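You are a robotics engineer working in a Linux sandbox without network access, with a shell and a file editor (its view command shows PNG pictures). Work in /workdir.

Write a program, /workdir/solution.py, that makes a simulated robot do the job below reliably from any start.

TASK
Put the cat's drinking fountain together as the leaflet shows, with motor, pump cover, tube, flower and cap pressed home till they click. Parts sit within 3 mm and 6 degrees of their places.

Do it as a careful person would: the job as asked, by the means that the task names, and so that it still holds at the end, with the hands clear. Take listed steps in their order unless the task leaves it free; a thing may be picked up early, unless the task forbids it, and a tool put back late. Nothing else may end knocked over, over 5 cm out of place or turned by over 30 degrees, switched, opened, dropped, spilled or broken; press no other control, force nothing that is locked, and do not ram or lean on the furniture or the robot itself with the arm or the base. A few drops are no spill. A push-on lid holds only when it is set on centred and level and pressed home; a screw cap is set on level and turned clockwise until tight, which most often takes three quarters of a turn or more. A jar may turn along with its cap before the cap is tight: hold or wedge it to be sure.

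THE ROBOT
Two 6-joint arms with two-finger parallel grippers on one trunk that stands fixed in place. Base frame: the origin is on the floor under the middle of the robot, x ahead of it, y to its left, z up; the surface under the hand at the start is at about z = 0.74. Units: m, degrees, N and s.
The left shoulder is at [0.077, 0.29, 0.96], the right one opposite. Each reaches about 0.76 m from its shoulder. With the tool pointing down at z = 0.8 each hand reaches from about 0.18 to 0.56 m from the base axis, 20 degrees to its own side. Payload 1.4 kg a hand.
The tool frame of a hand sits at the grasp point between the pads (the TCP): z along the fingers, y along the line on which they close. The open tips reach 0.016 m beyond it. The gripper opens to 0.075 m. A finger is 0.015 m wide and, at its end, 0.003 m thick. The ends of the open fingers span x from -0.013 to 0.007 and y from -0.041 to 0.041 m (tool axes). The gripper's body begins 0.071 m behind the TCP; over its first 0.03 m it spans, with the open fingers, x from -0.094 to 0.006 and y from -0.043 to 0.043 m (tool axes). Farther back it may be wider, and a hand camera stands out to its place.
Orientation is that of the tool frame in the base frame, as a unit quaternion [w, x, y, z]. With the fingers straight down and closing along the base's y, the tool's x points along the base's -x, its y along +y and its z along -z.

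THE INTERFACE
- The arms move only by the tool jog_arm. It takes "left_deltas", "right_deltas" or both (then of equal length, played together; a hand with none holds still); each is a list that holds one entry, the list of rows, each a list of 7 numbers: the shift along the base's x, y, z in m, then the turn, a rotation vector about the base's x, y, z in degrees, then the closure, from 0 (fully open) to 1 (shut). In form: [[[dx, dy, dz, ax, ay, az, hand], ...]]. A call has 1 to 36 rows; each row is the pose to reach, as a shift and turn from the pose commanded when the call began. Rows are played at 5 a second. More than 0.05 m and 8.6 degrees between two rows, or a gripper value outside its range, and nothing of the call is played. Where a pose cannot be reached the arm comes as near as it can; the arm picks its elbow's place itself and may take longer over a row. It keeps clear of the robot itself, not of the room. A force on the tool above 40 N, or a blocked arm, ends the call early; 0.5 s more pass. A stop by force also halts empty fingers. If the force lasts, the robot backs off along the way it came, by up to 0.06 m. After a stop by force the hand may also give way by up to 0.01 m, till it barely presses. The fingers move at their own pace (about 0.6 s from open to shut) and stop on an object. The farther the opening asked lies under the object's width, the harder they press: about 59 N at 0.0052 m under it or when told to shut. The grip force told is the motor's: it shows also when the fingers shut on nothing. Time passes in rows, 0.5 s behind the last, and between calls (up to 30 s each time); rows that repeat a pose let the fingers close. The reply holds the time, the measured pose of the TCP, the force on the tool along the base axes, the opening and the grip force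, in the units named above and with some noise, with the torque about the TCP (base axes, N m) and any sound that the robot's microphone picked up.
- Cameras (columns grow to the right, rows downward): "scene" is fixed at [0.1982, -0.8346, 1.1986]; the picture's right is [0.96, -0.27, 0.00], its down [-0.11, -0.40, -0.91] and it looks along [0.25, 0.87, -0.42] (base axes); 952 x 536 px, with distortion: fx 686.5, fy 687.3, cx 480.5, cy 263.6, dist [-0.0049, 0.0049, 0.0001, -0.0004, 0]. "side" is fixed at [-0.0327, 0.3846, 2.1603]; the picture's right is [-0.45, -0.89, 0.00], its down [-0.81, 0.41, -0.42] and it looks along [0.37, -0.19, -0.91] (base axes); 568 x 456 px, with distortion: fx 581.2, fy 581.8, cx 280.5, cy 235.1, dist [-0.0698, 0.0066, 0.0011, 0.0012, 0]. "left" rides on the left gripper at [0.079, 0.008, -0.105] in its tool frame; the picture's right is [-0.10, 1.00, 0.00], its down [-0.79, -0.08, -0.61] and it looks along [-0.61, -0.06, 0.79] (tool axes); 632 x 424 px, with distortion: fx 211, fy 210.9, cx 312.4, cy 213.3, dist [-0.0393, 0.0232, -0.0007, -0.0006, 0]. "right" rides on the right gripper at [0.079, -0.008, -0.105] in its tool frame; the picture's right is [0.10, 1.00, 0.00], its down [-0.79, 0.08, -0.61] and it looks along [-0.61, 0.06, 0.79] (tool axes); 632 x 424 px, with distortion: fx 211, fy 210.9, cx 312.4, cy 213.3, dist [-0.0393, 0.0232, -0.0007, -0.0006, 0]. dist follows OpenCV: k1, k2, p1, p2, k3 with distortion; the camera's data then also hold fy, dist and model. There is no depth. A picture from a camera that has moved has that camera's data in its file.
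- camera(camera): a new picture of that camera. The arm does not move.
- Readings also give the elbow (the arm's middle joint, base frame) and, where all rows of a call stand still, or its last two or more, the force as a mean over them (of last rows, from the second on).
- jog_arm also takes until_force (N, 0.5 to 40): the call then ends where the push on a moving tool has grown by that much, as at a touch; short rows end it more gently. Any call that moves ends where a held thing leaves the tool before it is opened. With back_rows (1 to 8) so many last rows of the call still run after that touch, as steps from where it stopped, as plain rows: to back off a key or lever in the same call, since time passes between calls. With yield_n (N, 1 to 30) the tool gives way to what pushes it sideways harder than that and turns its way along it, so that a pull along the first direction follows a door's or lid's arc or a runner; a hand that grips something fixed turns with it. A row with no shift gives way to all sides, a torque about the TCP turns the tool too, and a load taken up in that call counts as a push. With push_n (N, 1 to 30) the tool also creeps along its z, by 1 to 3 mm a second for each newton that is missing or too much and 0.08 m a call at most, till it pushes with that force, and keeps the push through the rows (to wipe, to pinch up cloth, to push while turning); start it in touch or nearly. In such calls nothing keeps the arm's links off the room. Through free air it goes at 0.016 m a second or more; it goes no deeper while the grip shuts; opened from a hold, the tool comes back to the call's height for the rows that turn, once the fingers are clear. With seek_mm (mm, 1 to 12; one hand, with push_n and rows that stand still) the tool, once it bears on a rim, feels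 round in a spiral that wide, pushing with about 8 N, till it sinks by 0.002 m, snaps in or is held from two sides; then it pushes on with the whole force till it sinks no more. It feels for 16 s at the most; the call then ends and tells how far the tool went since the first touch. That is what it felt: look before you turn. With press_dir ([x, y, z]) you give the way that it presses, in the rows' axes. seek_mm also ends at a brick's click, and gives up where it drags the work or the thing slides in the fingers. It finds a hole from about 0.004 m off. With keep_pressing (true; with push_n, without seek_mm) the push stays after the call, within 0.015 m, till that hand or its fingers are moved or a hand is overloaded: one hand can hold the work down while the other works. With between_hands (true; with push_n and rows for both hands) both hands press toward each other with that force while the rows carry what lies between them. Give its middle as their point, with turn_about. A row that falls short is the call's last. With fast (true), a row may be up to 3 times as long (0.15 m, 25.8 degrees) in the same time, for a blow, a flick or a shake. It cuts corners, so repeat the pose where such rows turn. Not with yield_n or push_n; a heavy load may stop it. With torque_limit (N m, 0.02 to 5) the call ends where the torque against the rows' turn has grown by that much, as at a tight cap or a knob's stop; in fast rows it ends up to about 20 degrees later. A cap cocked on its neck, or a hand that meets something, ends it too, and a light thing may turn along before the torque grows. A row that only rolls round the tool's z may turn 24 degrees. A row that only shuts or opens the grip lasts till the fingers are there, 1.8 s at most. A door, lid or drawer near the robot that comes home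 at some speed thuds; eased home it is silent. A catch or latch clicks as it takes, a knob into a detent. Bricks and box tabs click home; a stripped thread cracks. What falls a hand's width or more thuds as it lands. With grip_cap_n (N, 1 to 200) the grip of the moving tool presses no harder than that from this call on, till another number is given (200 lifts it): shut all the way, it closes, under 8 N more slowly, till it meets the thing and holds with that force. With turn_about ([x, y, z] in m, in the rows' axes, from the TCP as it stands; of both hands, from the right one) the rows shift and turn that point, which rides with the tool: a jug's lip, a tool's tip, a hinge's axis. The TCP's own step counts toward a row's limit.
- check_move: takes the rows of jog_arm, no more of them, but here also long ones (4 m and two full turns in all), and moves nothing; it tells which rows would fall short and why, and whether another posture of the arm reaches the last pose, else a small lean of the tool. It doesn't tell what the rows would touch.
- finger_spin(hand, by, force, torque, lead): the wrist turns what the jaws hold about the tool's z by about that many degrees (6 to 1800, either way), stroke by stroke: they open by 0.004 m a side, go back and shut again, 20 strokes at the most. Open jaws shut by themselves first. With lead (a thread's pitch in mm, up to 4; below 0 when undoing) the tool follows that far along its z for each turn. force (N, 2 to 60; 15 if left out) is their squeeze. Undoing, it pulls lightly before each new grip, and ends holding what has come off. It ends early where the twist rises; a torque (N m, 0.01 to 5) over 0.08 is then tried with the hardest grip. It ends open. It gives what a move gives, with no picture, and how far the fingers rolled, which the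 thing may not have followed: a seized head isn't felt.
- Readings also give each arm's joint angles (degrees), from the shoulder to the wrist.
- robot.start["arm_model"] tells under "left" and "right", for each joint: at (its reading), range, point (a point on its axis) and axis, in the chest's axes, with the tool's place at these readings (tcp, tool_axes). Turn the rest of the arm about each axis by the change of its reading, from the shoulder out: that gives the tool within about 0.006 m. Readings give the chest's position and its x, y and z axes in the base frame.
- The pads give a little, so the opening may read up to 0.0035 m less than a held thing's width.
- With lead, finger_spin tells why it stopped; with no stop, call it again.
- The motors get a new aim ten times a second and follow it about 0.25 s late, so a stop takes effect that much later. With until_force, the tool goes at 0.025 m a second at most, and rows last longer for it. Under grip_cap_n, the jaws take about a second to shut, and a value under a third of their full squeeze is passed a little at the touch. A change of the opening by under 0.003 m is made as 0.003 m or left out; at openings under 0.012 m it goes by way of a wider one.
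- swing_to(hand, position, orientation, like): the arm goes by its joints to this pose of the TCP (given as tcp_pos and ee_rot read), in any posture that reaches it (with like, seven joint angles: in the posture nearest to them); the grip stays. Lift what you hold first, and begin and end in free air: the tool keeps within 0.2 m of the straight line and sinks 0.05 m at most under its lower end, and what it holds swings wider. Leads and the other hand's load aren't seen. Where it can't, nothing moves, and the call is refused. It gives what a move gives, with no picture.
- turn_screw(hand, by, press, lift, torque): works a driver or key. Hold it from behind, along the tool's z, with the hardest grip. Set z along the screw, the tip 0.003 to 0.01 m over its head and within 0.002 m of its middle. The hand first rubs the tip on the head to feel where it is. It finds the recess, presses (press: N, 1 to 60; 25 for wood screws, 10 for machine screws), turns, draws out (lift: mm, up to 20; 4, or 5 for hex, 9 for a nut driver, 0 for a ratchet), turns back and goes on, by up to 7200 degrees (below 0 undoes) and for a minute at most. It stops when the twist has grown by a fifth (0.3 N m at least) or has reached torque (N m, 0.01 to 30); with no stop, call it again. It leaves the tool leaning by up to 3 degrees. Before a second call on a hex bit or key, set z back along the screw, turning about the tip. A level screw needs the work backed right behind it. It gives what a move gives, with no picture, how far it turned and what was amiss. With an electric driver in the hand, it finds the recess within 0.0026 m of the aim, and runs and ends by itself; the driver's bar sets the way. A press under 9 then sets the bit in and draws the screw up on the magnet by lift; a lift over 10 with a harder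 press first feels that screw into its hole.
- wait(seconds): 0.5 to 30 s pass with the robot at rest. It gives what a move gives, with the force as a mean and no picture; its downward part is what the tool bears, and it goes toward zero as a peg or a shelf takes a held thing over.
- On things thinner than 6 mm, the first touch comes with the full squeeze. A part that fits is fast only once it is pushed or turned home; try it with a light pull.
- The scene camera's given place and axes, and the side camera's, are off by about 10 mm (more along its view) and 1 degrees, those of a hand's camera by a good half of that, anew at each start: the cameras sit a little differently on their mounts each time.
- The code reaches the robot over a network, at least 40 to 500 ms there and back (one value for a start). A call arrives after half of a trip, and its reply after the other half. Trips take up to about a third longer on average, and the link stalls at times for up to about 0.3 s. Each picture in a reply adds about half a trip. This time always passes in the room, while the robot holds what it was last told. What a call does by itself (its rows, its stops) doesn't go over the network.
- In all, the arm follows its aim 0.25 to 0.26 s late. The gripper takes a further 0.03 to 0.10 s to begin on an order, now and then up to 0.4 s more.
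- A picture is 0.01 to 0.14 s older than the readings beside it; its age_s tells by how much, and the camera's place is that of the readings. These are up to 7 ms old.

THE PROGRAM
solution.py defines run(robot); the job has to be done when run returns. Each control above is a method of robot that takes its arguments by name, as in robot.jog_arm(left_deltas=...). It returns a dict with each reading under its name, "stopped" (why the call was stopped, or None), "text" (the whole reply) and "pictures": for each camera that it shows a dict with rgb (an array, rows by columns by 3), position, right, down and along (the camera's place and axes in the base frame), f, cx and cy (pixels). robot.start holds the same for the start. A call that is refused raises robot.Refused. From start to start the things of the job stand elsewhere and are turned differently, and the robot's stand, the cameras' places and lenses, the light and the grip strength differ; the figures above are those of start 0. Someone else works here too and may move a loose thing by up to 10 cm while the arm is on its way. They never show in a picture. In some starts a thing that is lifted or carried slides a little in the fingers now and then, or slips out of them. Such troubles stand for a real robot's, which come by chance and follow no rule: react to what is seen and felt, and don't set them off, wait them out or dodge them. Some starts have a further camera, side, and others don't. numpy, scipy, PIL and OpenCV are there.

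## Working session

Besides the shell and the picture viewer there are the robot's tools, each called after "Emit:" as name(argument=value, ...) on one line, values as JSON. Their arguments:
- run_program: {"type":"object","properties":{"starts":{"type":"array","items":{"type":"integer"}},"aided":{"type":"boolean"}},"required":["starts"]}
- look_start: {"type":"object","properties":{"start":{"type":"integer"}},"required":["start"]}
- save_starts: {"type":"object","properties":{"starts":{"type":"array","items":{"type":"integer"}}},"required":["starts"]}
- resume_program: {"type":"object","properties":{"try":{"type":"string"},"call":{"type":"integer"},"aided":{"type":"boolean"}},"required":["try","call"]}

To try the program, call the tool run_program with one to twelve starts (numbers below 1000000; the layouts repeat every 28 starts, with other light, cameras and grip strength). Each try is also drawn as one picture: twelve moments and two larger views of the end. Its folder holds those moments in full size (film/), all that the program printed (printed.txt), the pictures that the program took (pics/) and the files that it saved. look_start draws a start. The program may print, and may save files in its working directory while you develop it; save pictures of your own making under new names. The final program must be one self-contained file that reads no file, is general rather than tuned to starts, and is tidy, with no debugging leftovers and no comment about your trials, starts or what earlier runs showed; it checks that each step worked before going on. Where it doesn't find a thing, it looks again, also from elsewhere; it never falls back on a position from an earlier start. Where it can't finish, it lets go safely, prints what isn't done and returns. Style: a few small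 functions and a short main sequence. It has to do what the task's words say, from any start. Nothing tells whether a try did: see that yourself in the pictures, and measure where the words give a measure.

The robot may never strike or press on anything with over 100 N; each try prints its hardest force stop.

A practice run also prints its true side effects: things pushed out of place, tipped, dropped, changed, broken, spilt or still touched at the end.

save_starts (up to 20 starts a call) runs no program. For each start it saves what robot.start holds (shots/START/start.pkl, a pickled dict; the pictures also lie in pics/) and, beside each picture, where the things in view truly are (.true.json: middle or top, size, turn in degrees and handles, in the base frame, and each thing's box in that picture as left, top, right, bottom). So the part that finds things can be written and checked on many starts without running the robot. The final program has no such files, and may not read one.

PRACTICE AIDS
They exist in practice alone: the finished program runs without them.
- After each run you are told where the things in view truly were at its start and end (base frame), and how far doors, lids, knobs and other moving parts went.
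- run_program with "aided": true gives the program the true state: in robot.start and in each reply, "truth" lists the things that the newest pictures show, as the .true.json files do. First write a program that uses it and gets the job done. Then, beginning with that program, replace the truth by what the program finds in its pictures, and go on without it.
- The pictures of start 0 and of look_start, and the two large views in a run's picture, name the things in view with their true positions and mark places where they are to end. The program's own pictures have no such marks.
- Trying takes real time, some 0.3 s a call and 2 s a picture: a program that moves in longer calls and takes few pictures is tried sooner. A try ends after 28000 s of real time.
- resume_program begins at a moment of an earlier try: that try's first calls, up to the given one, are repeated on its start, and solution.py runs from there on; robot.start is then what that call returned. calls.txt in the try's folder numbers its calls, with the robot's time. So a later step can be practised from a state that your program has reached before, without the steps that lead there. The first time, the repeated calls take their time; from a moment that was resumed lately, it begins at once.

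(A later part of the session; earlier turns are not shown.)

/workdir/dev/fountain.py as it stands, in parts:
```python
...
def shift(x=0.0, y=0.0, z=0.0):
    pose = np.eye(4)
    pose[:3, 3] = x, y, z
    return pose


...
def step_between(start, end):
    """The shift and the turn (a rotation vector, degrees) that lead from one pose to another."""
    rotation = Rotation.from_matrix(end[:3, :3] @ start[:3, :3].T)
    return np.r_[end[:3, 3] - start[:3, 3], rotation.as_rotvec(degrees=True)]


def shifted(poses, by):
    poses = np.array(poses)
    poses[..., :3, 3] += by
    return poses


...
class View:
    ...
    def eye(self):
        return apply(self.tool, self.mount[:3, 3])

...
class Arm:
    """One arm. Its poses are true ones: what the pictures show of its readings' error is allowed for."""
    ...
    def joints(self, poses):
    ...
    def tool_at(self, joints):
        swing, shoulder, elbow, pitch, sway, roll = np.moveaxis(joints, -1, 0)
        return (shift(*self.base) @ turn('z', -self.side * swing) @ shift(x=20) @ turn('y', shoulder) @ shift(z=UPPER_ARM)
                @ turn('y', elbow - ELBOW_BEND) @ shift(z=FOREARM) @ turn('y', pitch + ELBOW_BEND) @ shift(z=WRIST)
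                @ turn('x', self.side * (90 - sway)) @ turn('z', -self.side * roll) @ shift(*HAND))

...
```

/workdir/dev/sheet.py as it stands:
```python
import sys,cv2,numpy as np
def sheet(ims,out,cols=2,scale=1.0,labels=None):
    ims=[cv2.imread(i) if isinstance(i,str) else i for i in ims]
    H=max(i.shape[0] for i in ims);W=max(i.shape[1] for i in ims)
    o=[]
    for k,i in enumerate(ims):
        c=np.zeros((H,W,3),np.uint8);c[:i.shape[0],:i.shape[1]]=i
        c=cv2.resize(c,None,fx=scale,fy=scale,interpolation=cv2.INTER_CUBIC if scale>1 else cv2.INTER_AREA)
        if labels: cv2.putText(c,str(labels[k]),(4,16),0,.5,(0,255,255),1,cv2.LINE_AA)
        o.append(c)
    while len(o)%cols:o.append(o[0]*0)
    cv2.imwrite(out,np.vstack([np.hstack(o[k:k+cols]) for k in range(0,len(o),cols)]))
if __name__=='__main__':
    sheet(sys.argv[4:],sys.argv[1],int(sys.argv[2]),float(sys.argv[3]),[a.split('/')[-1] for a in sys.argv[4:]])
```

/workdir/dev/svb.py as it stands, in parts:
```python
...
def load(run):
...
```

```bash
cd /workdir; cat src/i_plan.py; cat dev/wrap.py; cat dev/pr2.py; cat dev/pr.py; cat dev/q; cat dev/ed.py
```

```text
# ---------------------------------------------------------------- planning

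HOP = 3.0       # the cost of setting a part down on the way and gripping it anew
TAKE, LEAVE = 16, 10    # how much wider than a part the fingers open to take it, and to leave it in its seat


def grasp_at(height, lean):
    """The tool's pose in a part's frame when it has this lean and its fingertips are at this height."""
    tip = 5 * np.cos(np.radians(lean)) + 6 * abs(np.sin(np.radians(lean)))
    return shift(z=height + tip) @ pointing(0, lean) @ shift(z=-PAD)


def grasps_for(thing):
    kind = thing.kind
    leans = range(-120, 121, 5) if thing.lying else range(0 if kind.square else -50, 51, 5)
    return np.array([turn('z', spin) @ grasp_at(kind.grip, lean)
                     for lean in leans for spin in range(0, 90 if kind.square else 1, 15)])


def spins_for(kind):
    """The turns about its axis that leave a part as it is."""
    return turn('z', np.arange(0, 360, 90 if kind.square else 15))


def strain(arm, tools, ground, opening, rise, seat=False, most=25):
    """How awkward the tool's poses are to come down to from rise mm higher; endless where they cannot be had."""
    cost = np.full(len(tools), np.inf)
    leeway = np.minimum(arm.leeway(tools), arm.leeway(raised(tools, rise)))
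    fine = leeway > 0
    tools = tools[fine]
    lean, wrist = angle_of(-tools[:, 2, 0], -tools[:, 2, 2]), arm.joints_for(tools)[:, 4:] - [90, 0]
    cost[fine] = (ground.crowding(apply(np.float32(tools), np.float32(hand_points(min(opening, WIDEST)))))
                  + ((lean - 8) / (14 if seat else 45)) ** 2 + ((wrist / [60, 140]) ** 2).sum(1)
                  + 2 * np.maximum(1 - leeway[fine] / 25, 0) ** 2)
    return np.where(cost < most, cost, np.inf)


def strain_at(arm, kind, places, grasps, ground, seat=False, most=25):
    """The same for each place, each grasp of a part there and each spin, if the fingers point down and close level."""
    holds = spins_for(kind) @ grasps[:, None]
    upward = np.einsum('pi,gsij->jpgs', places[:, 2, :3], holds[..., :3, 1:3])
    slant = np.where(places[:, 2, 2] > .6, .15, .55)[:, None, None]
    place, grasp, spin = fine = np.nonzero((abs(upward[0]) < slant) & (upward[1] < -.55))
    opening, rise = (LEAVE, max(kind.mouth + 12, 85) - kind.home) if seat else (TAKE, 20)
    cost = np.full(upward.shape[1:], np.inf)
    tools = raised(places[place] @ holds[grasp, spin], kind.drop * seat)
    cost[fine] = strain(arm, tools, ground, kind.width + opening, rise, seat, most)
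    return cost


def free_places(work, thing, ground, barred=False):
    """Poses in which a part can rest on the table, clear of its edge and of all else."""
    kind = thing.kind
    free = (cv2.erode(np.uint8(work.table), disc(16)) > 0) & (ground.grown(12) == 0) & ~np.asarray(barred)
    spots = GRID[::7, ::7].reshape(-1, 3) * [1, 1, 0]
    spots = spots[free[cells_of(spots)] & (np.min([arm.distance(spots) for arm in work.arms], 0) < 580)]
    rests = list(turn('z', np.arange(0, 90 if kind.square else 1, 15)) @ resting(kind))
    if thing.lying:
        rests += list(turn('z', np.arange(0, 360, 30)) @ resting(kind, True))
    skin, found = skin_points(kind, 10), []
    for rest in rests:
        places = shifted(np.tile(rest, (len(spots), 1, 1)), spots)
        places = places[free[cells_of(apply(places, skin))].all(-1)]
        places = places[np.argsort(norm(places[:, :3, 3] - (work.basin.middle + thing.middle) / 2, axis=1))]
        found.append(places[:100 if kind.square else 200] if rest[2, 2] > .6 else places[:120:4])
    return np.concatenate(found)


def free_seats(work, kind):
    """The seats for a part that are still empty, in the basin's frame."""
    seats = [shift(x, y, kind.home) for x, y in kind.seats]
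    taken = [(inv(work.basin.pose) @ thing.pose)[:3, 3] for thing in work.fountain if thing.kind is kind]
    return np.array([seat for seat in seats if all(norm(seat[:3, 3] - spot) > 10 for spot in taken)])


Move = namedtuple('Move', 'arm grasp place is_seat')


def next_move(work, thing, barred=None):
    """The first move on the easiest way for a part to its seat, or else out of a barred area.

    The way may lead over places on the table where the part is gripped anew or by the other hand.
    """
    kind, ground, grasps = thing.kind, work.ground(thing), grasps_for(thing)

    def costs(places, seat=False):
        return np.stack([strain_at(arm, kind, places, grasps, ground, seat) for arm in work.arms], 1)

    here, tools = costs(thing.pose[None])[0], thing.pose @ spins_for(kind) @ grasps[:, None]
    for arm, tool in thing.failed:
        here[work.arms.index(arm)] += 4 * (np.einsum('gsij,ij->gs', tools[..., :3, :3], tool[:3, :3]) > 2.8)
    if barred is None:
        goals = free_seats(work, kind)
        at_goals = costs(work.basin.pose @ goals, True).min(-1)
    else:
        goals = free_places(work, thing, ground, barred)
        at_goals = costs(goals).min(-1)
        at_goals += at_goals.min((1, 2), keepdims=True, initial=np.inf)
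    onward = direct = at_goals.min(0, initial=np.inf)
    if (here.min(-1) + direct).min() >= here.min() + direct.min() + HOP:
        stops = free_places(work, thing, ground)
        at_stops = costs(stops).min(-1)
        for _ in range(2):
            via = at_stops + (at_stops + onward).min((1, 2), keepdims=True, initial=np.inf) + HOP
            onward = np.minimum(direct, via.min(0, initial=np.inf))
    total = here + onward[..., None]
    if np.isinf(total.min()):
        return None
    hand, grasp, spin = np.unravel_index(total.argmin(), total.shape)
    arrives = direct[hand, grasp] <= onward[hand, grasp]
    place = goals[at_goals[:, hand, grasp].argmin()] if arrives else stops[via[:, hand, grasp].argmin()]
    return Move(work.arms[hand], spins_for(kind)[spin] @ grasps[grasp], place, arrives and barred is None)


def spun_to_suit(work, arm, places, seat=False):
    """Which of the places suits the part as it lies in the fingers, and turned how."""
    kind = arm.held.kind
    cost = strain_at(arm, kind, places, inv(arm.grip)[None], work.ground(arm.held), seat, 120)[:, 0]
    if np.isinf(cost.min(initial=np.inf)):
        raise Trouble(f'the {kind.name} lies badly in the fingers')
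    place, spin = np.unravel_index(cost.argmin(), cost.shape)
    return places[place] @ spins_for(kind)[spin]


def swept(thing, by, margin):
    """The part of the table that a thing passes over when it is shifted, with a margin."""
    points = apply(thing.pose, skin_points(thing.kind, 10))
    area = outline_mask(height_map([]).shape, [np.c_[cells_of(np.r_[points, points + by])[::-1]]])
    return cv2.dilate(area, disc(margin)) > 0


def in_the_way(work, area):
    return [thing for thing in work.loose if area[cells_of(apply(thing.pose, skin_points(thing.kind, 10)))].any()]


def hindrance(work, basin):
    """How awkward a fountain in this place makes it to take the farthest parts, and to get at the seats by its wall."""
    ground = Ground([basin] + [Thing(kind, raised(basin.pose, kind.home)) for kind in (SLEEVE, TUBE)], work.room)
    far = [thing for thing in work.loose if work.nearest(thing.middle).distance(thing.middle) > 530 and not thing.lying]
    seated = [Thing(kind, basin.pose @ shift(*kind.seats[0], kind.home)) for kind in (CARTRIDGE, FLOAT)]
    return sum(min(60 if thing in seated else 15,
                   *(strain_at(arm, thing.kind, thing.pose[None], grasps_for(thing), ground, thing in seated).min()
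                     for arm in work.arms)) for thing in far + seated)


def basin_shift(work):
    """The shift of the basin that brings it well within reach and disturbs the fewest parts."""
    def effort(by):
        left, right = (arm.distance(work.basin.middle + by) for arm in work.arms)
        reach = (.12 * max(min(left, right) - 510, 0) + np.interp(left, (510, 545, 590), (0, 1.5, 7))
                 + np.interp(right, (530, 570, 610), (0, 1.5, 6)))
        if not by.any():
            return reach
        if not work.table[cells_of(apply(shifted(work.basin.pose, by), lattice([-88, 88], [-88, 88], [0])))].all():
            return np.inf
        aside = in_the_way(work, swept(work.basin, by, 14))
        return reach + 1.5 + norm(by) / 70 + sum(1 + 5 * thing.kind.square for thing in aside)

    shifts = lattice(np.arange(-150, 1, 10.0), np.arange(-120, 121, 20.0), [0])
    best, least = np.zeros(3), np.inf
    for cost, by in sorted(((effort(by), by) for by in shifts), key=lambda option: option[0]):
        if cost < least and (cost := cost + hindrance(work, Thing(BASIN, shifted(work.basin.pose, by)))) < least:
            best, least = by, cost
    return best


def wall_grasp(work, by):
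    """The arm and the grasp of the basin's wall with which it is best shifted."""
    grasps = np.array([turn('z', wall) @ shift(along, side * 77.6) @ grasp_at(BASIN.grip, lean) for wall in range(0, 360, 90)
                       for side in (-1, 1) for along in range(-45, 46, 15) for lean in range(0, 41, 5)])
    tools, ground = work.basin.pose @ grasps, work.ground(work.basin)
    cost = np.array([strain(arm, tools, ground, 30, 35) + strain(arm, shifted(tools, by), ground, 30, 35) for arm in work.arms])
    if np.isinf(cost.min()):
        raise Trouble('the basin is out of reach')
    hand, grasp = np.unravel_index(cost.argmin(), cost.shape)
    return work.arms[hand], grasps[grasp]


def dragging_grasp(work, arm, thing):
    """The pose of the shut fingers, in a far part's frame, from which they come down on its top or behind its rim."""
    top = apply(thing.pose, skin_points(thing.kind, 10))[:, 2].max()
    spot = shift(*thing.middle[:2], top + 6) @ turn('z', arm.heading(thing.middle))
    if thing.kind.square:
        spot = spot @ shift(-58 / abs((inv(thing.pose) @ spot)[:2, 0]).max())
    tools = np.array([spot @ pointing(0, lean) @ turn('z', roll) @ shift(z=-TIP) for lean in range(20, 66, 5) for roll in (-90, 90)])
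    cost = strain(arm, tools, work.ground(thing), 0, 20)
    if np.isinf(cost.min()):
        work.lose(thing)
        raise Trouble(f'the {thing.kind.name} is out of reach')
    return inv(thing.pose) @ tools[cost.argmin()]


def pressing_grasp(work, thing):
    """The arm, the tool's pose in a seated part's frame and the opening with which fingertips best press on it."""
    ground = work.ground(thing)
    for height, opening in thing.kind.faces:
        grasps = np.concatenate([spins_for(thing.kind) @ grasp_at(height + 2, lean) for lean in range(0, 46, 5)])
        cost = np.array([sum(strain(arm, thing.pose @ grasps, ground, opening + wider, 30, True) for wider in (0, 8))
                         for arm in work.arms])
        if np.isfinite(cost.min()):
            hand, grasp = np.unravel_index(cost.argmin(), cost.shape)
            return work.arms[hand], raised(grasps[grasp], 4), opening
    raise Trouble(f'the {thing.kind.name} is out of reach')
# development wrapper: logs every call for offline replay, and prints errors against the truth
import os,sys,pickle,time,zlib,traceback,functools
os.environ.setdefault('OMP_NUM_THREADS','1');os.environ.setdefault('OPENBLAS_NUM_THREADS','1')
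import numpy as np,cv2
cv2.setNumThreads(1)
np.set_printoptions(precision=1,suppress=True,linewidth=200)
NAMES={'fountain basin':'basin','pump motor':'motor','pump rotor':'rotor','pump cover':'pump cover','pump sleeve':'sleeve','riser tube':'tube','mineral cartridge':'cartridge','level float':'float','filter holder':'filter holder','carbon filter':'filter','drinking dish':'dish','flower spout':'flower','bubbler cap':'cap'}
class End(BaseException): pass
def read(path):
    with open(path,'rb') as f:
        while True:
            try: yield pickle.load(f)
            except EOFError: return
class Proxy:
    def __init__(s,robot,replay=None,upto=None,out='log.pkl'):
        s.r=robot;s.n=0;s.upto=upto;s.old=read(replay) if replay else None
        s.f=open(out,'wb') if out else None;s.truth=[];s.Refused=robot.Refused if robot else RuntimeError
        s.start=next(s.old)[2] if replay else robot.start;s.rec('start',{},s.start)
    def rec(s,name,kw,o):
        if s.f: pickle.dump((name,kw,o),s.f);s.f.flush()
        s.o=o
        if o.get('truth'): s.truth=o['truth']
    def __getattr__(s,name):
        def call(**kw):
            s.n+=1
            if s.old and (s.upto is None or s.n<=s.upto):
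                e=next(s.old,None)
                if e is None or e[0]!=name: raise End('replay ends at %d: %s'%(s.n,e and e[0]))
                o=e[2]
            elif s.r is None: raise End('upto')
            else: o=getattr(s.r,name)(**kw)
            s.rec(name,kw,o);return o
        return call
def instrument(F,P,out):
    def say(*a): print('#%d'%P.n,*a,file=out,flush=True)
    def true(t):
        c=[u for u in P.truth if NAMES.get(u['name'])==t.kind.name]
        return min(c,key=lambda u:np.linalg.norm(1000*np.array(u['centre'])-t.middle)) if c else None
    def terr(t):
        u=true(t);return 1000*np.array(u['centre'])-t.middle if u else np.full(3,np.nan)
    S={}
    def heldinfo(arm):
        w=S.get('w');t=arm.held
        if not(t and w and w.fountain):return ''
        u,b=true(t),true(w.basin)
        if not(u and b):return ''
        est=F.Thing(t.kind,arm.tool@arm.grip)
        d=(1000*(np.array(u['centre'])-b['centre'])-(est.middle-w.basin.middle))
        return 'relerr %s foot %.1f/%.0f tilt %.1f/%d'%(d,est.pose[2,3]-740,1000*u['foot_top_z'][0]-740,np.degrees(np.arccos(min(1,est.pose[2,2]))),u['tilt'])
    mv=F.Arm.move
    def move(arm,*a,**k):
        try: return mv(arm,*a,**k)
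        finally:
            ex=[l[:150] for l in arm.reply['text'].split('\n') if not l.startswith(('left_','right_','chest','time_s','stops so','left joints','right joints'))]
            say('   jog',arm.hand[0],sys._getframe(2 if sys._getframe(1).f_code.co_name in('nudge','rise') else 1).f_code.co_name,arm.tool[:3,3],'lag',arm.lag,'F %.1f w %.1f'%(arm.push,arm.width),heldinfo(arm),*ex)
    F.Arm.move=move
    mt=F.Workplace.match
    def match(w,view):
        S['w']=w;S['view']=view;t0=view.tool;mt(w,view);a=view.arm
        say('  look',a.hand[0],'corr',F.step_between(t0,view.tool),'held %.2f'%a.held_share if a.held else '',heldinfo(a),' '.join('%s %d/%.0f'%(t.kind.name[-6:][:4],c,100*s) for t,(c,s) in getattr(w,'shares',{}).items() if c>0 and (s<.7 or t.kind is F.BASIN)))
    F.Workplace.match=match
    wa=F.Workplace.watch
    def watch(w,arm,own):
        v=wa(w,arm,own);say('  watch',heldinfo(arm));return v
    F.Workplace.watch=watch
    lo=F.Workplace.lose
    def lose(w,t):
        say('LOSE',t.kind.name,t.middle,'true off',terr(t));lo(w,t)
    F.Workplace.lose=lose
    fo=F.Workplace.follow
    def follow(w,view,group,*a):
        p=group[0].middle;r=fo(w,view,group,*a);say('  follow',group[0].kind.name,p,'->',group[0].middle,r,'true off',terr(group[0]));return r
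    F.Workplace.follow=follow
    def traced(name,after=None):
        fn=getattr(F,name,None)
        if fn is None:return
        def short(a):
            if isinstance(a,F.Thing):return '%s%s'%(a.kind.name,a.middle)
            if isinstance(a,F.Kind):return a.name
            if isinstance(a,F.Arm):return a.hand
            if isinstance(a,np.ndarray):return str(a) if a.size<7 else str(a.reshape(-1,4,4)[0,:3,3]) if a.shape[-2:]==(4,4) else ''
            return '' if hasattr(a,'fountain') else str(a)[:60]
        def g(*a,**k):
            say(name.upper(),*map(short,a))
            try:r=fn(*a,**k)
            except F.Trouble as e:
                if not hasattr(e,'said'):e.said=1;say('TROUBLE',type(e).__name__,e)
                raise
            if after:after(r,*a)
            return r
        setattr(F,name,g)
    def aft_survey(r,w,*a):say(' map',len(w.things),[k.name for k in w.missing()],' '.join('%s%s'%(t.kind.name[-6:],terr(t)[:2].round()) for t in w.things),[a.error for a in w.arms])
    def aft_move(m,w,t,*a):
        if m:
            T=t.pose@m.grasp;say(' plan',m.arm.hand,'lean %.0f r %.0f'%(F.angle_of(-m.grasp[2,0],-m.grasp[2,2]),np.linalg.norm((T[:3,3]-m.arm.base)[:2])),'joints',m.arm.joints_for(T).round(),'to',m.place[:3,3],m.is_seat)
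        else: say(' no plan')
    def aft_insert(r,w,*a):
        t=w.fountain[-1];u=true(t);say(' seated',t.kind.name,'off',terr(t)-terr(w.basin),u and (u['foot_top_z'],u['tilt'],u['yaw']),true(w.basin) and true(w.basin)['yaw'],'check %d/%.2f %.1f'%(*w.check[0],w.check[1]),w.check[2],'due',w.clicks_due)
    traced('survey',aft_survey);traced('next_move',aft_move);traced('insert',aft_insert)
    for n in('pick','put_down','slide_basin','enter','sink','press','come_to_watch','release','let_go','drag','press_on','rescue','check_seated','fetch','clear'):traced(n)
    return S
def main(robot,replay=None,upto=None):
    import fountain as F
    __import__('shutil').copy('/workdir/dev/fountain.py','used.txt');P=Proxy(robot,replay,upto);out=open('trace.txt','w');instrument(F,P,out);t=time.time()
    try: F.run(P)
    except Exception: traceback.print_exc(file=out);print(traceback.format_exc().split('\n')[-2])
    out.flush();print('calls',P.n,'real %.0f cpu %.0f'%(time.time()-t,time.process_time()))
from lab import *
R=pickle.load(open('press.pkl','rb'));E={}
for r in R:E.setdefault((r['run'],r['ep'],r['kind']),[]).append(r)
seen={}
for (run,ep,kind),rs in E.items():
    if kind not in sys.argv[1:] or run<'022':continue
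    seen[run,kind]=seen.get((run,kind),0)+1
    if seen[run,kind]>2:continue
    T=rs[0]['T'];o=rs[0]['out'];c=np.cross([0,0,1],o);lean=angle_of(T[:3,2]@o,-T[2,2]);side=angle_of(T[:3,2]@c,-T[2,2]);roll=angle_of(T[:3,1]@o,T[:3,1]@c)
    Fz=np.array([r['F'][2] for r in rs]);Fo=np.array([r['F']@o for r in rs]);Fc=np.array([r['F']@c for r in rs]);s=''
    for f in(7,11,15,19,23,28,33):
        i=np.nonzero(Fz>f)[0]
        if len(i):
            r=rs[i[0]];t=[u for u in r['truth'] if 'riser' in u['name']];b=[u for u in r['truth'] if 'basin' in u['name']]
            d=1000*(np.array(t[0]['centre'])-b[0]['centre'])@o if t and b else 9
            s+=' %4.1f/%4.1f%s'%(Fo[i[0]],Fc[i[0]],('t%d%s'%(t[0]['tilt'],'o' if d>0 else 'i') if t and t[0]['tilt']>0 else '   '))
    print('%-11s %4d %-4s %s r%.0f l%2.0f s%3.0f'%(run[1:].replace('start',''),ep,kind[:4],rs[0]['h'][0],norm((T[:3,3]-[60,300*(1 if rs[0]['h']=='left' else -1),0])[:2]),lean,side),s,' '.join('%s@%.0f'%(r['heard'].strip()[:9],r['F'][2]) for r in rs if r['heard']))
# all press episodes: sideways readings against the push
import sys,wrap,re,glob,pickle,os,numpy as np
from lab import reading,Arm,types,unit,angle_of,norm
R=[]
for d in sorted(glob.glob('../runs/02[1-9]_*'))+sorted(glob.glob('../runs/0[3-9]*')):
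    if not os.path.exists(d+'/log.pkl'):continue
    tr=open(d+'/trace.txt').read().split('\n');calls={};kind=None;ep=0
    for l in tr:
        m=re.match(r'#(\d+) (PRESS_ON|PICK) +(?:left |right )?([a-z ]+)',l)
        if m:kind=m.group(3)+('*' if m.group(2)=='PICK' else '');ep=int(m.group(1))
        m=re.match(r'#(\d+) +jog (.) (press|bear_down) +\[.*lag \[([^]]*)\]',l)
        if m:calls[int(m.group(1))]=(kind,ep,np.array(m.group(4).split(),float))
    if not calls:continue
    for n,(name,kw,o) in enumerate(wrap.read(d+'/log.pkl')):
        if n>max(calls):break
        if n in calls:
            h='left' if 'left_deltas' in kw else 'right';T=reading(o,h);base=np.array([60,300*(1 if h=='left' else -1),0]);out=unit((T[:3,3]-base)*[1,1,0])
            R.append(dict(run=d[8:],n=n,kind=calls[n][0],ep=calls[n][1],lag=calls[n][2],h=h,T=T,out=out,F=np.array(o.get(h+'_mean force') or o[h+'_ft_force']),M=np.array(o[h+'_wrist_torque']),heard=' '.join(re.findall('heard:(.*)',o['text'])),truth=o['truth']))
pickle.dump(R,open('press.pkl','wb'));print(len(R))
#!/bin/bash
# q RUN from to : compact trace
./p $1 $2 $3 400 | sed 's/ jog / /;s/relerr /e/;s/ tilt / t/;s/ foot / f/;s/ lag / L/;s/ look / @/;s/ corr / /;s/ held / h/' | cut -c1-${4:-125}
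def sub(f,a,b,all=False):
    f='/workdir/src/'+[n for n in __import__('os').listdir('/workdir/src') if n.startswith(f+'_')][0]
    s=open(f).read();assert a in s,(f,a);assert all or s.count(a)==1,(f,a,s.count(a));open(f,'w').write(s.replace(a,b))
def put(f,start,end,new):
    """replaces from the line starting with start up to (not including) end"""
    f='/workdir/src/'+[n for n in __import__('os').listdir('/workdir/src') if n.startswith(f+'_')][0]
    s=open(f).read();i=s.index(start);j=s.index(end,i+1) if end else len(s);open(f,'w').write(s[:i]+new+s[j:])
```

```bash
cd /workdir/dev; ls ../runs | tail -30 | tr '\n' ' '; python pr.py; python pr2.py flower cap | cut -c1-190 | tail -50
```

```text
019_start12 019_start4 019_start5 020_start10 020_start3 021_start12 021_start4 021_start5 021_start8 022_start10 022_start3 022_start4 022_start5 023_start4 024_start29 024_start37 024_start4 024_start42 024_start44 024_start49 024_start54 024_start55 026_start21 026_start26 026_start27 026_start29 026_start37 026_start42 026_start44 026_start55 2719
22_10        949 flow l r515 l20 s  2   2.4/ 0.0     1.5/ 0.0    -0.7/-0.0    snap@18
22_10       1036 cap  l r517 l20 s  3   2.4/-0.4     1.0/ 0.2    -0.3/-0.6    snap@18
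22_3         910 flow l r479 l12 s -0   2.2/-0.3     1.2/-0.1    snap@14
22_3         961 cap  l r478 l16 s  1   2.8/-0.0     0.8/-0.0    -0.1/-0.0    snap@15
22_5         847 flow l r483 l16 s -1   2.6/ 0.4     1.2/-0.2     0.6/-0.5    -0.6/-0.1    snap@20
22_5         927 cap  l r483 l15 s -0   2.8/-0.0     0.2/-0.0     0.7/-0.1    snap@16
24_29       1121 flow r r505 l20 s -1   1.5/-0.1     1.2/-0.4     0.1/-0.3    snap@16
24_29       1196 cap  r r507 l22 s -1   1.7/ 0.3     0.7/ 0.2     2.5/-0.1t2i pop@5
24_29       1246 cap  r r502 l21 s -1   2.8/ 0.2     1.0/ 0.2     0.1/-0.0t2o -1.4/ 0.5t2o -2.8/ 0.1t3o -4.2/ 0.3t3o -5.7/ 0.2t3o snap@12
24_37       1836 flow r r510 l19 s  2   2.0/ 0.2     1.6/-0.1    -0.4/ 0.2    -2.0/-0.4    snap@20
24_37       1945 cap  r r511 l19 s  2   2.5/-0.1     1.0/-0.6    -0.6/ 0.1    snap@19
24_4         923 flow r r509 l20 s -3   1.5/ 0.1     0.9/ 0.5    -0.6/ 0.4    snap@17
24_4         977 cap  r r511 l21 s -3   2.4/ 0.0     1.4/-0.2    snap@12
24_42        899 flow l r460 l15 s -1   2.6/ 0.2     1.9/ 0.1     0.7/ 0.2    snap@18
24_42        969 cap  l r460 l14 s -1   2.5/-0.2     2.1/-0.5     1.8/-0.6    snap@16
24_49       1252 flow r r518 l22 s -2   1.7/ 0.2    -0.1/ 0.2    -1.1/ 0.2    snap@18
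24_49       1315 cap  r r518 l23 s -2   1.5/ 0.5     0.2/ 0.2    -2.0/-0.1t1o snap, pop@15 snap@17
24_54       1072 flow l r510 l19 s  1   2.1/ 0.1     0.8/ 0.2     0.2/-0.3    snap@18
24_54       1158 cap  l r510 l19 s  1   2.0/-0.0     1.3/ 0.0    -0.6/ 0.2    -1.1/-0.4    snap@19
26_21        958 flow r r524 l23 s  1   1.8/-0.2     0.1/-0.3    -1.4/-0.5    -2.9/ 0.2    -4.7/ 0.1t1o snap, pop@20
26_21        993 flow r r527 l22 s  1   1.6/-0.4t1o  0.3/ 0.1t3o -0.4/ 0.3t3o -2.0/ 0.2t3o -4.5/-0.1t3o -6.2/ 0.2t3o -8.2/ 0.1t3o 
26_26        899 flow l r512 l18 s  2   2.9/-0.0     0.4/-0.0    snap@15
26_26        990 cap  l r511 l23 s  3   1.4/-0.2     1.0/ 0.4    -0.9/ 0.2    snap@17
26_27        829 flow l r452 l13 s -0   2.4/ 0.1     2.0/ 0.3     1.3/ 0.5    snap@17
26_27        903 cap  l r452 l14 s -0   1.9/ 0.1     2.0/-0.6    snap@14
26_29       1212 flow r r479 l16 s -0   3.1/ 0.1     1.3/ 0.2     0.9/ 0.2    snap@16
26_29       1276 cap  r r478 l16 s -1   1.7/-0.5     1.2/-0.0    snap@14
26_37        965 flow l r514 l23 s  2   2.2/ 0.3     0.7/ 0.3    -0.6/ 0.1    snap@18
26_37       1037 cap  l r514 l24 s  3   2.2/-0.1     1.2/ 0.3    -0.2/ 0.0    -2.2/ 0.0    snap@19
26_42        899 flow l r453 l15 s -1   2.1/ 0.1     1.9/ 0.1     1.3/-0.0    snap@16
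26_42        960 cap  l r452 l15 s -1   1.3/ 0.1    snap@8
26_44        823 flow l r489 l17 s -1   2.1/-0.0t2o  0.9/ 0.4t3o  0.1/ 0.1t3o -1.4/ 0.0t3o -2.9/ 0.2t3o -4.0/ 0.6t3o -5.3/ 0.6t3o snap@18
26_44        858 flow l r490 l17 s -2   2.3/-0.1t1o  0.6/-0.1t3o -0.3/ 0.1t3o -1.6/-0.0t3o -3.1/ 0.2t3o -4.5/ 0.5t3o -5.4/ 0.1t3o 
26_55        993 flow l r454 l13 s -0   2.6/-0.1     2.4/ 0.4     1.2/-0.4t1i  0.5/ 0.2    -1.0/-0.3    -0.9/ 0.1    -0.9/ 0.2    snap@15
26_55       1024 flow l r454 l13 s -0   2.3/-0.1     2.3/-0.0     1.1/ 0.1     0.8/ 0.1    -1.1/-0.3    -1.2/-0.0    
```

```bash
cd /workdir/dev; sed -i "s/R.append(dict(run=d\[8:\],n=n,/R.append(dict(d=1000*np.array(kw[h+'_deltas'][0][-1][:3]),run=d[8:],n=n,/" pr.py; python pr.py; cat > pr3.py <<'E'
from lab import *
R=pickle.load(open('press.pkl','rb'));E={}
for r in R:E.setdefault((r['run'],r['ep'],r['kind']),[]).append(r)
rows=[]
for (run,ep,kind),rs in E.items():
    for a,b in zip(rs,rs[1:]):
        if b['n']!=a['n']+1 or a['F'][2]<6 or b['heard'] or a['heard'] or b['F'][2]<a['F'][2]+1:continue
        o=a['out'];T=a['T'];lever=T[:3,:3]@np.array([44,0,256.3])@o
        r=norm((T[:3,3]-[60,300*(1 if a['h']=='left' else -1),0])[:2])
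        rows.append((b['d']@o,b['d'][2],(b['F']-a['F'])@o,(b['F']-a['F'])[2],lever,r,kind.endswith('*'),kind in('flower','cap'),a['F'][2],a['F']@o,int(run[:3])))
X=np.array(rows,float);print(X.shape)
for name,sel in(('grip',X[:,6]>0),('tips top',X[:,7]>0),('tips other',(X[:,6]==0)&(X[:,7]==0))):
  for lo,hi in((-80,0),(0,20),(20,35),(35,50),(50,90)):
    Y=X[sel&(X[:,4]>=lo)&(X[:,4]<hi)]
    if len(Y)<12:continue
    A=Y[:,:2];k,*_=np.linalg.lstsq(A,Y[:,2:4],rcond=None)
    K=-k.T
    print(name,lo,hi,len(Y),'mean d',Y[:,:2].mean(0).round(2),'sd',Y[:,0].std().round(2),'dF',Y[:,2:4].mean(0).round(2),'K',np.array2string(K.ravel(),precision=2),'res',(Y[:,2:4]-A@k).std(0).round(2),'neutral out/down %.2f'%(K[0,1]/K[0,0]))
E
python pr3.py
```

```text
2719
(1034, 11)
grip -80 0 15 mean d [-0.5 -2.5] sd 0.41 dF [-0.1  2.7] K [ 0.41 -0.11 -0.09  1.11] res [1.4 1. ] neutral out/down -0.28
grip 0 20 48 mean d [-1.1 -2.5] sd 0.85 dF [-0.2  2.7] K [-0.06 -0.07 -0.47  1.3 ] res [0.8 0.9] neutral out/down 1.21
grip 20 35 38 mean d [-1.  -2.5] sd 0.77 dF [-0.3  2.7] K [ 0.13 -0.17 -0.31  1.17] res [1.2 0.9] neutral out/down -1.27
grip 50 90 156 mean d [-0.2 -2.5] sd 0.7 dF [-0.6  2.6] K [ 0.25 -0.26  0.05  1.03] res [1.3 1. ] neutral out/down -1.01
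tips top 0 20 35 mean d [-1.1 -2.5] sd 0.54 dF [-0.4  2.9] K [-0.55  0.09 -1.14  1.67] res [0.7 0.8] neutral out/down -0.16
tips top 20 35 105 mean d [-0.9 -2.5] sd 0.45 dF [-0.4  2.6] K [-0.23 -0.09 -0.24  1.13] res [0.6 0.9] neutral out/down 0.38
tips top 35 50 67 mean d [-1.8 -2.5] sd 1.02 dF [-0.5  2.2] K [ 0.   -0.21 -0.21  1.05] res [0.5 0.5] neutral out/down -78.32
tips top 50 90 398 mean d [-1.6 -2.5] sd 0.76 dF [-0.6  2. ] K [ 0.03 -0.27 -0.18  0.93] res [0.6 0.7] neutral out/down -9.76
tips other -80 0 21 mean d [-0.7 -2.5] sd 0.63 dF [-0.2  2.4] K [ 0.2  -0.15 -0.42  1.06] res [1.1 0.8] neutral out/down -0.75
tips other 0 20 39 mean d [-1.  -2.5] sd 0.62 dF [-0.2  2.6] K [ 0.79 -0.41 -0.3   1.16] res [1.1 0.9] neutral out/down -0.52
tips other 20 35 37 mean d [-1.3 -2.5] sd 1.1 dF [-0.2  2.5] K [ 0.27 -0.21 -0.11  1.05] res [1.  0.8] neutral out/down -0.79
tips other 35 50 19 mean d [-1.5 -2.5] sd 0.84 dF [-0.4  2.5] K [ 0.35 -0.38 -0.6   1.36] res [0.6 0.7] neutral out/down -1.09
tips other 50 90 21 mean d [-1.7 -2.5] sd 0.7 dF [-0.3  2.1] K [-0.33  0.08 -0.39  1.09] res [1.1 0.6] neutral out/down -0.25
```

```bash
cd /workdir/dev; cat > pr4.py <<'E'
from lab import *
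R=pickle.load(open('press.pkl','rb'));E={}
for r in R:E.setdefault((r['run'],r['ep'],r['kind']),[]).append(r)
A={h:Arm(types.SimpleNamespace(start={}),h) for h in('left','right')}
def jac(a,T):
    q=a.joints(T);return np.array([step_between(a.tool_at(q),a.tool_at(q+.01*w))/.01 for w in np.eye(6)]).T
def tau(a,r):
    J=jac(a,r['T']);return J[:3].T@r['F']/1000*57.3+J[3:].T@r['M']
rows=[]
for (run,ep,kind),rs in E.items():
    for a,b in zip(rs,rs[1:]):
        if b['n']!=a['n']+1:continue
        arm=A[a['h']];dc=arm.joints(shifted(a['T'],b['d']))-arm.joints(a['T']);dq=arm.joints(b['T'])-arm.joints(a['T'])
        rows.append(np.r_[dc-dq,tau(arm,b)-tau(arm,a)])
X=np.array(rows)
for j in range(6):
    x,y=X[:,j],X[:,6+j];k=x@y/(x@x);print(j,'k Nm/deg %.3f  Nm/rad %.1f'%(k,k*57.3),'sd x %.2f y %.2f res %.2f'%(x.std(),y.std(),(y-k*x).std()))
for key in[k for k in E if k[0] in('026_start21','026_start27','026_start55') and k[2]=='flower'][:30]:
    if sum(k[0]==key[0] and k[2]=='flower' and k[1]<key[1] for k in E):continue
    print(key);cum=0
    for r in E[key]:
        arm=A[r['h']];cum=cum+r['d'];o=r['out'];T=r['T'];tip=(T@shift(z=16))[:3,3]
        print(' cmd %5.1f %5.1f'%(cum@o,cum[2]),'F %5.1f %5.1f'%(r['F']@o,r['F'][2]),'M %.2f'%(r['M']@np.cross([0,0,1],o)),'tau',np.array2string(tau(arm,r)[1:4],precision=2),'q',np.array2string((arm.joints(T)-arm.joints(E[key][0]['T']))[1:4],precision=2),'tip %.1f %.1f'%((tip-(E[key][0]['T']@shift(z=16))[:3,3])@o,tip[2]),r['heard'])
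E
python pr4.py
```

```text
0 k Nm/deg 0.346  Nm/rad 19.8 sd x 0.06 y 0.18 res 0.18
1 k Nm/deg -3.694  Nm/rad -211.7 sd x 0.20 y 1.32 res 1.20
2 k Nm/deg -0.934  Nm/rad -53.5 sd x 0.34 y 1.00 res 0.96
3 k Nm/deg -0.142  Nm/rad -8.1 sd x 0.37 y 0.43 res 0.43
4 k Nm/deg -0.193  Nm/rad -11.1 sd x 0.10 y 0.07 res 0.07
5 k Nm/deg -0.011  Nm/rad -0.6 sd x 0.06 y 0.04 res 0.04
('026_start21', 958, 'flower')
 cmd  -0.0  -2.5 F   2.0   0.6 M 0.02 tau [-0.43 -0.65 -0.49] q [0. 0. 0.] tip 0.0 880.1 
 cmd  -0.0  -5.0 F   1.3   0.6 M -0.04 tau [-0.45 -0.55 -0.39] q [-0.02  0.37 -0.46] tip 0.4 878.7 
 cmd  -0.0  -7.5 F  -1.1   2.4 M -0.06 tau [-1.22 -0.55  0.06] q [-0.04  0.92 -1.15] tip 1.1 876.7 
 cmd  -0.1 -10.0 F  -0.8   4.0 M -0.02 tau [-2.   -1.05 -0.04] q [-0.14  1.21 -1.45] tip 1.2 876.3 
 cmd  -5.1 -12.5 F   1.5   6.8 M 0.01 tau [-3.51 -2.45 -0.73] q [-1.48  3.92 -3.66] tip 0.7 875.8 
 cmd  -7.7 -15.0 F   1.8   8.4 M -0.05 tau [-4.41 -3.12 -0.98] q [-2.68  6.41 -5.8 ] tip 0.4 875.2 
 cmd  -9.5 -17.5 F   0.1  11.4 M -0.02 tau [-5.76 -3.61 -0.74] q [-3.15  7.48 -6.75] tip 0.3 874.5 
 cmd -12.3 -20.0 F  -0.2  12.4 M -0.01 tau [-6.22 -3.88 -0.77] q [-4.06  9.35 -8.42] tip 0.1 874.1 
 cmd -13.6 -22.5 F  -0.5  14.1 M -0.04 tau [-7.1  -4.38 -0.85] q [-4.49 10.34 -9.36] tip 0.1 873.5 
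 cmd -15.5 -25.0 F  -1.4  15.9 M -0.01 tau [-7.91 -4.72 -0.77] q [ -4.97  11.46 -10.46] tip 0.3 872.9 
 cmd -17.5 -27.5 F  -2.0  18.0 M -0.04 tau [-8.94 -5.29 -0.84] q [ -5.64  12.87 -11.72] tip -0.1 872.5 
 cmd -19.9 -30.0 F  -2.2  18.4 M -0.05 tau [-9.14 -5.4  -0.86] q [ -6.3   14.27 -13.05] tip -0.2 872.1 
 cmd -20.8 -32.5 F  -2.9  20.4 M -0.04 tau [-10.05  -5.84  -0.86] q [ -6.55  15.09 -13.83] tip -0.4 870.8  snap, pop
 cmd -22.9 -35.0 F  -4.2  22.2 M -0.07 tau [-10.93  -6.16  -0.77] q [ -6.88  15.87 -14.67] tip -0.2 870.3 
 cmd -25.1 -37.5 F  -4.7  23.6 M -0.03 tau [-11.52  -6.46  -0.79] q [ -7.66  17.62 -16.39] tip -0.3 869.6 
 cmd -27.2 -40.0 F  -5.0  23.5 M -0.12 tau [-11.6   -6.52  -0.91] q [ -7.94  18.65 -18.2 ] tip 2.7 868.9 
 cmd -28.1 -42.5 F  -5.4  24.9 M -0.10 tau [-12.19  -6.8   -0.91] q [ -8.08  19.46 -18.98] tip 2.1 866.6 
 cmd -29.7 -45.0 F  -5.3  24.7 M -0.10 tau [-12.09  -6.78  -0.95] q [ -8.39  20.26 -19.74] tip 1.7 865.8 
 cmd -29.7 -47.5 F  -5.2  25.2 M -0.08 tau [-12.33  -6.92  -0.97] q [ -8.17  20.38 -19.91] tip 1.5 863.5 
('026_start27', 829, 'flower')
 cmd   0.0  -2.5 F   0.8   0.5 M 0.02 tau [-0.24 -0.32 -0.17] q [0. 0. 0.] tip 0.0 884.6 
 cmd   0.0  -5.0 F   0.8   0.2 M -0.04 tau [-0.18 -0.3  -0.23] q [ 0.07  0.49 -0.45] tip -0.4 881.9 
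 cmd   0.0  -7.5 F   0.3   1.6 M 0.03 tau [-0.67 -0.47 -0.07] q [ 0.07  0.64 -0.83] tip 0.5 881.3 
 cmd   0.0 -10.0 F   2.4   7.2 M 0.06 tau [-3.22 -2.48 -0.61] q [-0.02  0.96 -1.05] tip 0.1 880.6 
 cmd  -2.2 -12.5 F  -0.6   8.4 M 0.02 tau [-3.56 -2.04  0.05] q [-0.73  2.35 -2.32] tip -0.0 879.9 
 cmd  -2.8 -15.0 F   2.0  12.5 M 0.12 tau [-5.42 -3.75 -0.56] q [-0.93  2.77 -2.67] tip -0.3 879.5 
 cmd  -3.9 -17.5 F   1.5  14.5 M 0.15 tau [-6.22 -4.15 -0.46] q [-1.48  3.88 -3.67] tip -0.5 878.8 
 cmd  -4.8 -20.0 F   1.3  16.6 M 0.19 tau [-7.07 -4.62 -0.41] q [-1.5   4.17 -3.94] tip -0.7 877.7  snap
('026_start55', 993, 'flower')
 cmd   0.0  -2.5 F  -0.1   0.5 M 0.02 tau [-0.19 -0.1   0.02] q [0. 0. 0.] tip 0.0 884.5 
 cmd   0.0  -5.0 F   0.9   1.2 M 0.03 tau [-0.56 -0.54 -0.21] q [ 0.2   0.09 -0.16] tip 0.0 882.6 
 cmd   0.0  -7.5 F   3.4   6.7 M 0.07 tau [-3.06 -2.61 -0.85] q [ 0.06  0.54 -0.6 ] tip 0.0 881.7 
 cmd  -2.2 -10.0 F   2.6   7.7 M 0.10 tau [-3.41 -2.65 -0.64] q [-0.77  2.03 -1.83] tip -0.6 881.5 
 cmd  -2.7 -12.5 F   2.4  11.4 M 0.08 tau [-5.01 -3.6  -0.68] q [-0.86  2.36 -2.07] tip -1.0 880.7 
 cmd  -3.7 -15.0 F   2.1  14.0 M 0.09 tau [-6.08 -4.21 -0.65] q [-1.32  3.28 -2.89] tip -1.3 880.1 
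 cmd  -4.6 -17.5 F   1.0  14.5 M 0.13 tau [-6.21 -4.05 -0.38] q [-1.76  4.28 -3.79] tip -1.6 879.0  snap
 cmd  -5.0 -20.0 F   1.2  16.9 M 0.17 tau [-7.19 -4.69 -0.43] q [-1.87  4.58 -4.1 ] tip -1.6 878.5 
 cmd  -5.8 -22.5 F   0.5  19.6 M 0.12 tau [-8.41 -5.33 -0.4 ] q [-2.12  5.39 -5.11] tip -0.7 877.1 
 cmd  -7.0 -25.0 F  -0.2  22.9 M 0.16 tau [-9.71 -6.   -0.3 ] q [-2.48  6.1  -5.81] tip -0.7 876.7 
 cmd  -8.4 -27.5 F  -1.0  24.3 M 0.16 tau [-10.24  -6.14  -0.11] q [-2.69  6.71 -6.21] tip -1.6 875.5 
 cmd  -8.9 -30.0 F  -0.7  27.0 M 0.19 tau [-11.38  -6.93  -0.23] q [-2.94  7.38 -6.75] tip -2.3 874.4 
 cmd  -9.9 -32.5 F  -0.9  28.0 M 0.23 tau [-11.77  -7.13  -0.19] q [-2.91  7.77 -7.17] tip -2.5 872.5 
 cmd -10.3 -35.0 F  -1.2  28.6 M 0.20 tau [-11.99  -7.19  -0.14] q [-2.93  8.33 -7.71] tip -3.0 870.2 
 cmd -10.5 -37.5 F  -1.1  30.3 M 0.21 tau [-12.73  -7.69  -0.2 ] q [-2.95  8.5  -7.86] tip -3.1 869.6 
 cmd -11.0 -40.0 F  -0.9  33.5 M 0.20 tau [-14.12  -8.61  -0.33] q [-3.05  8.8  -8.17] tip -3.1 869.1 
```

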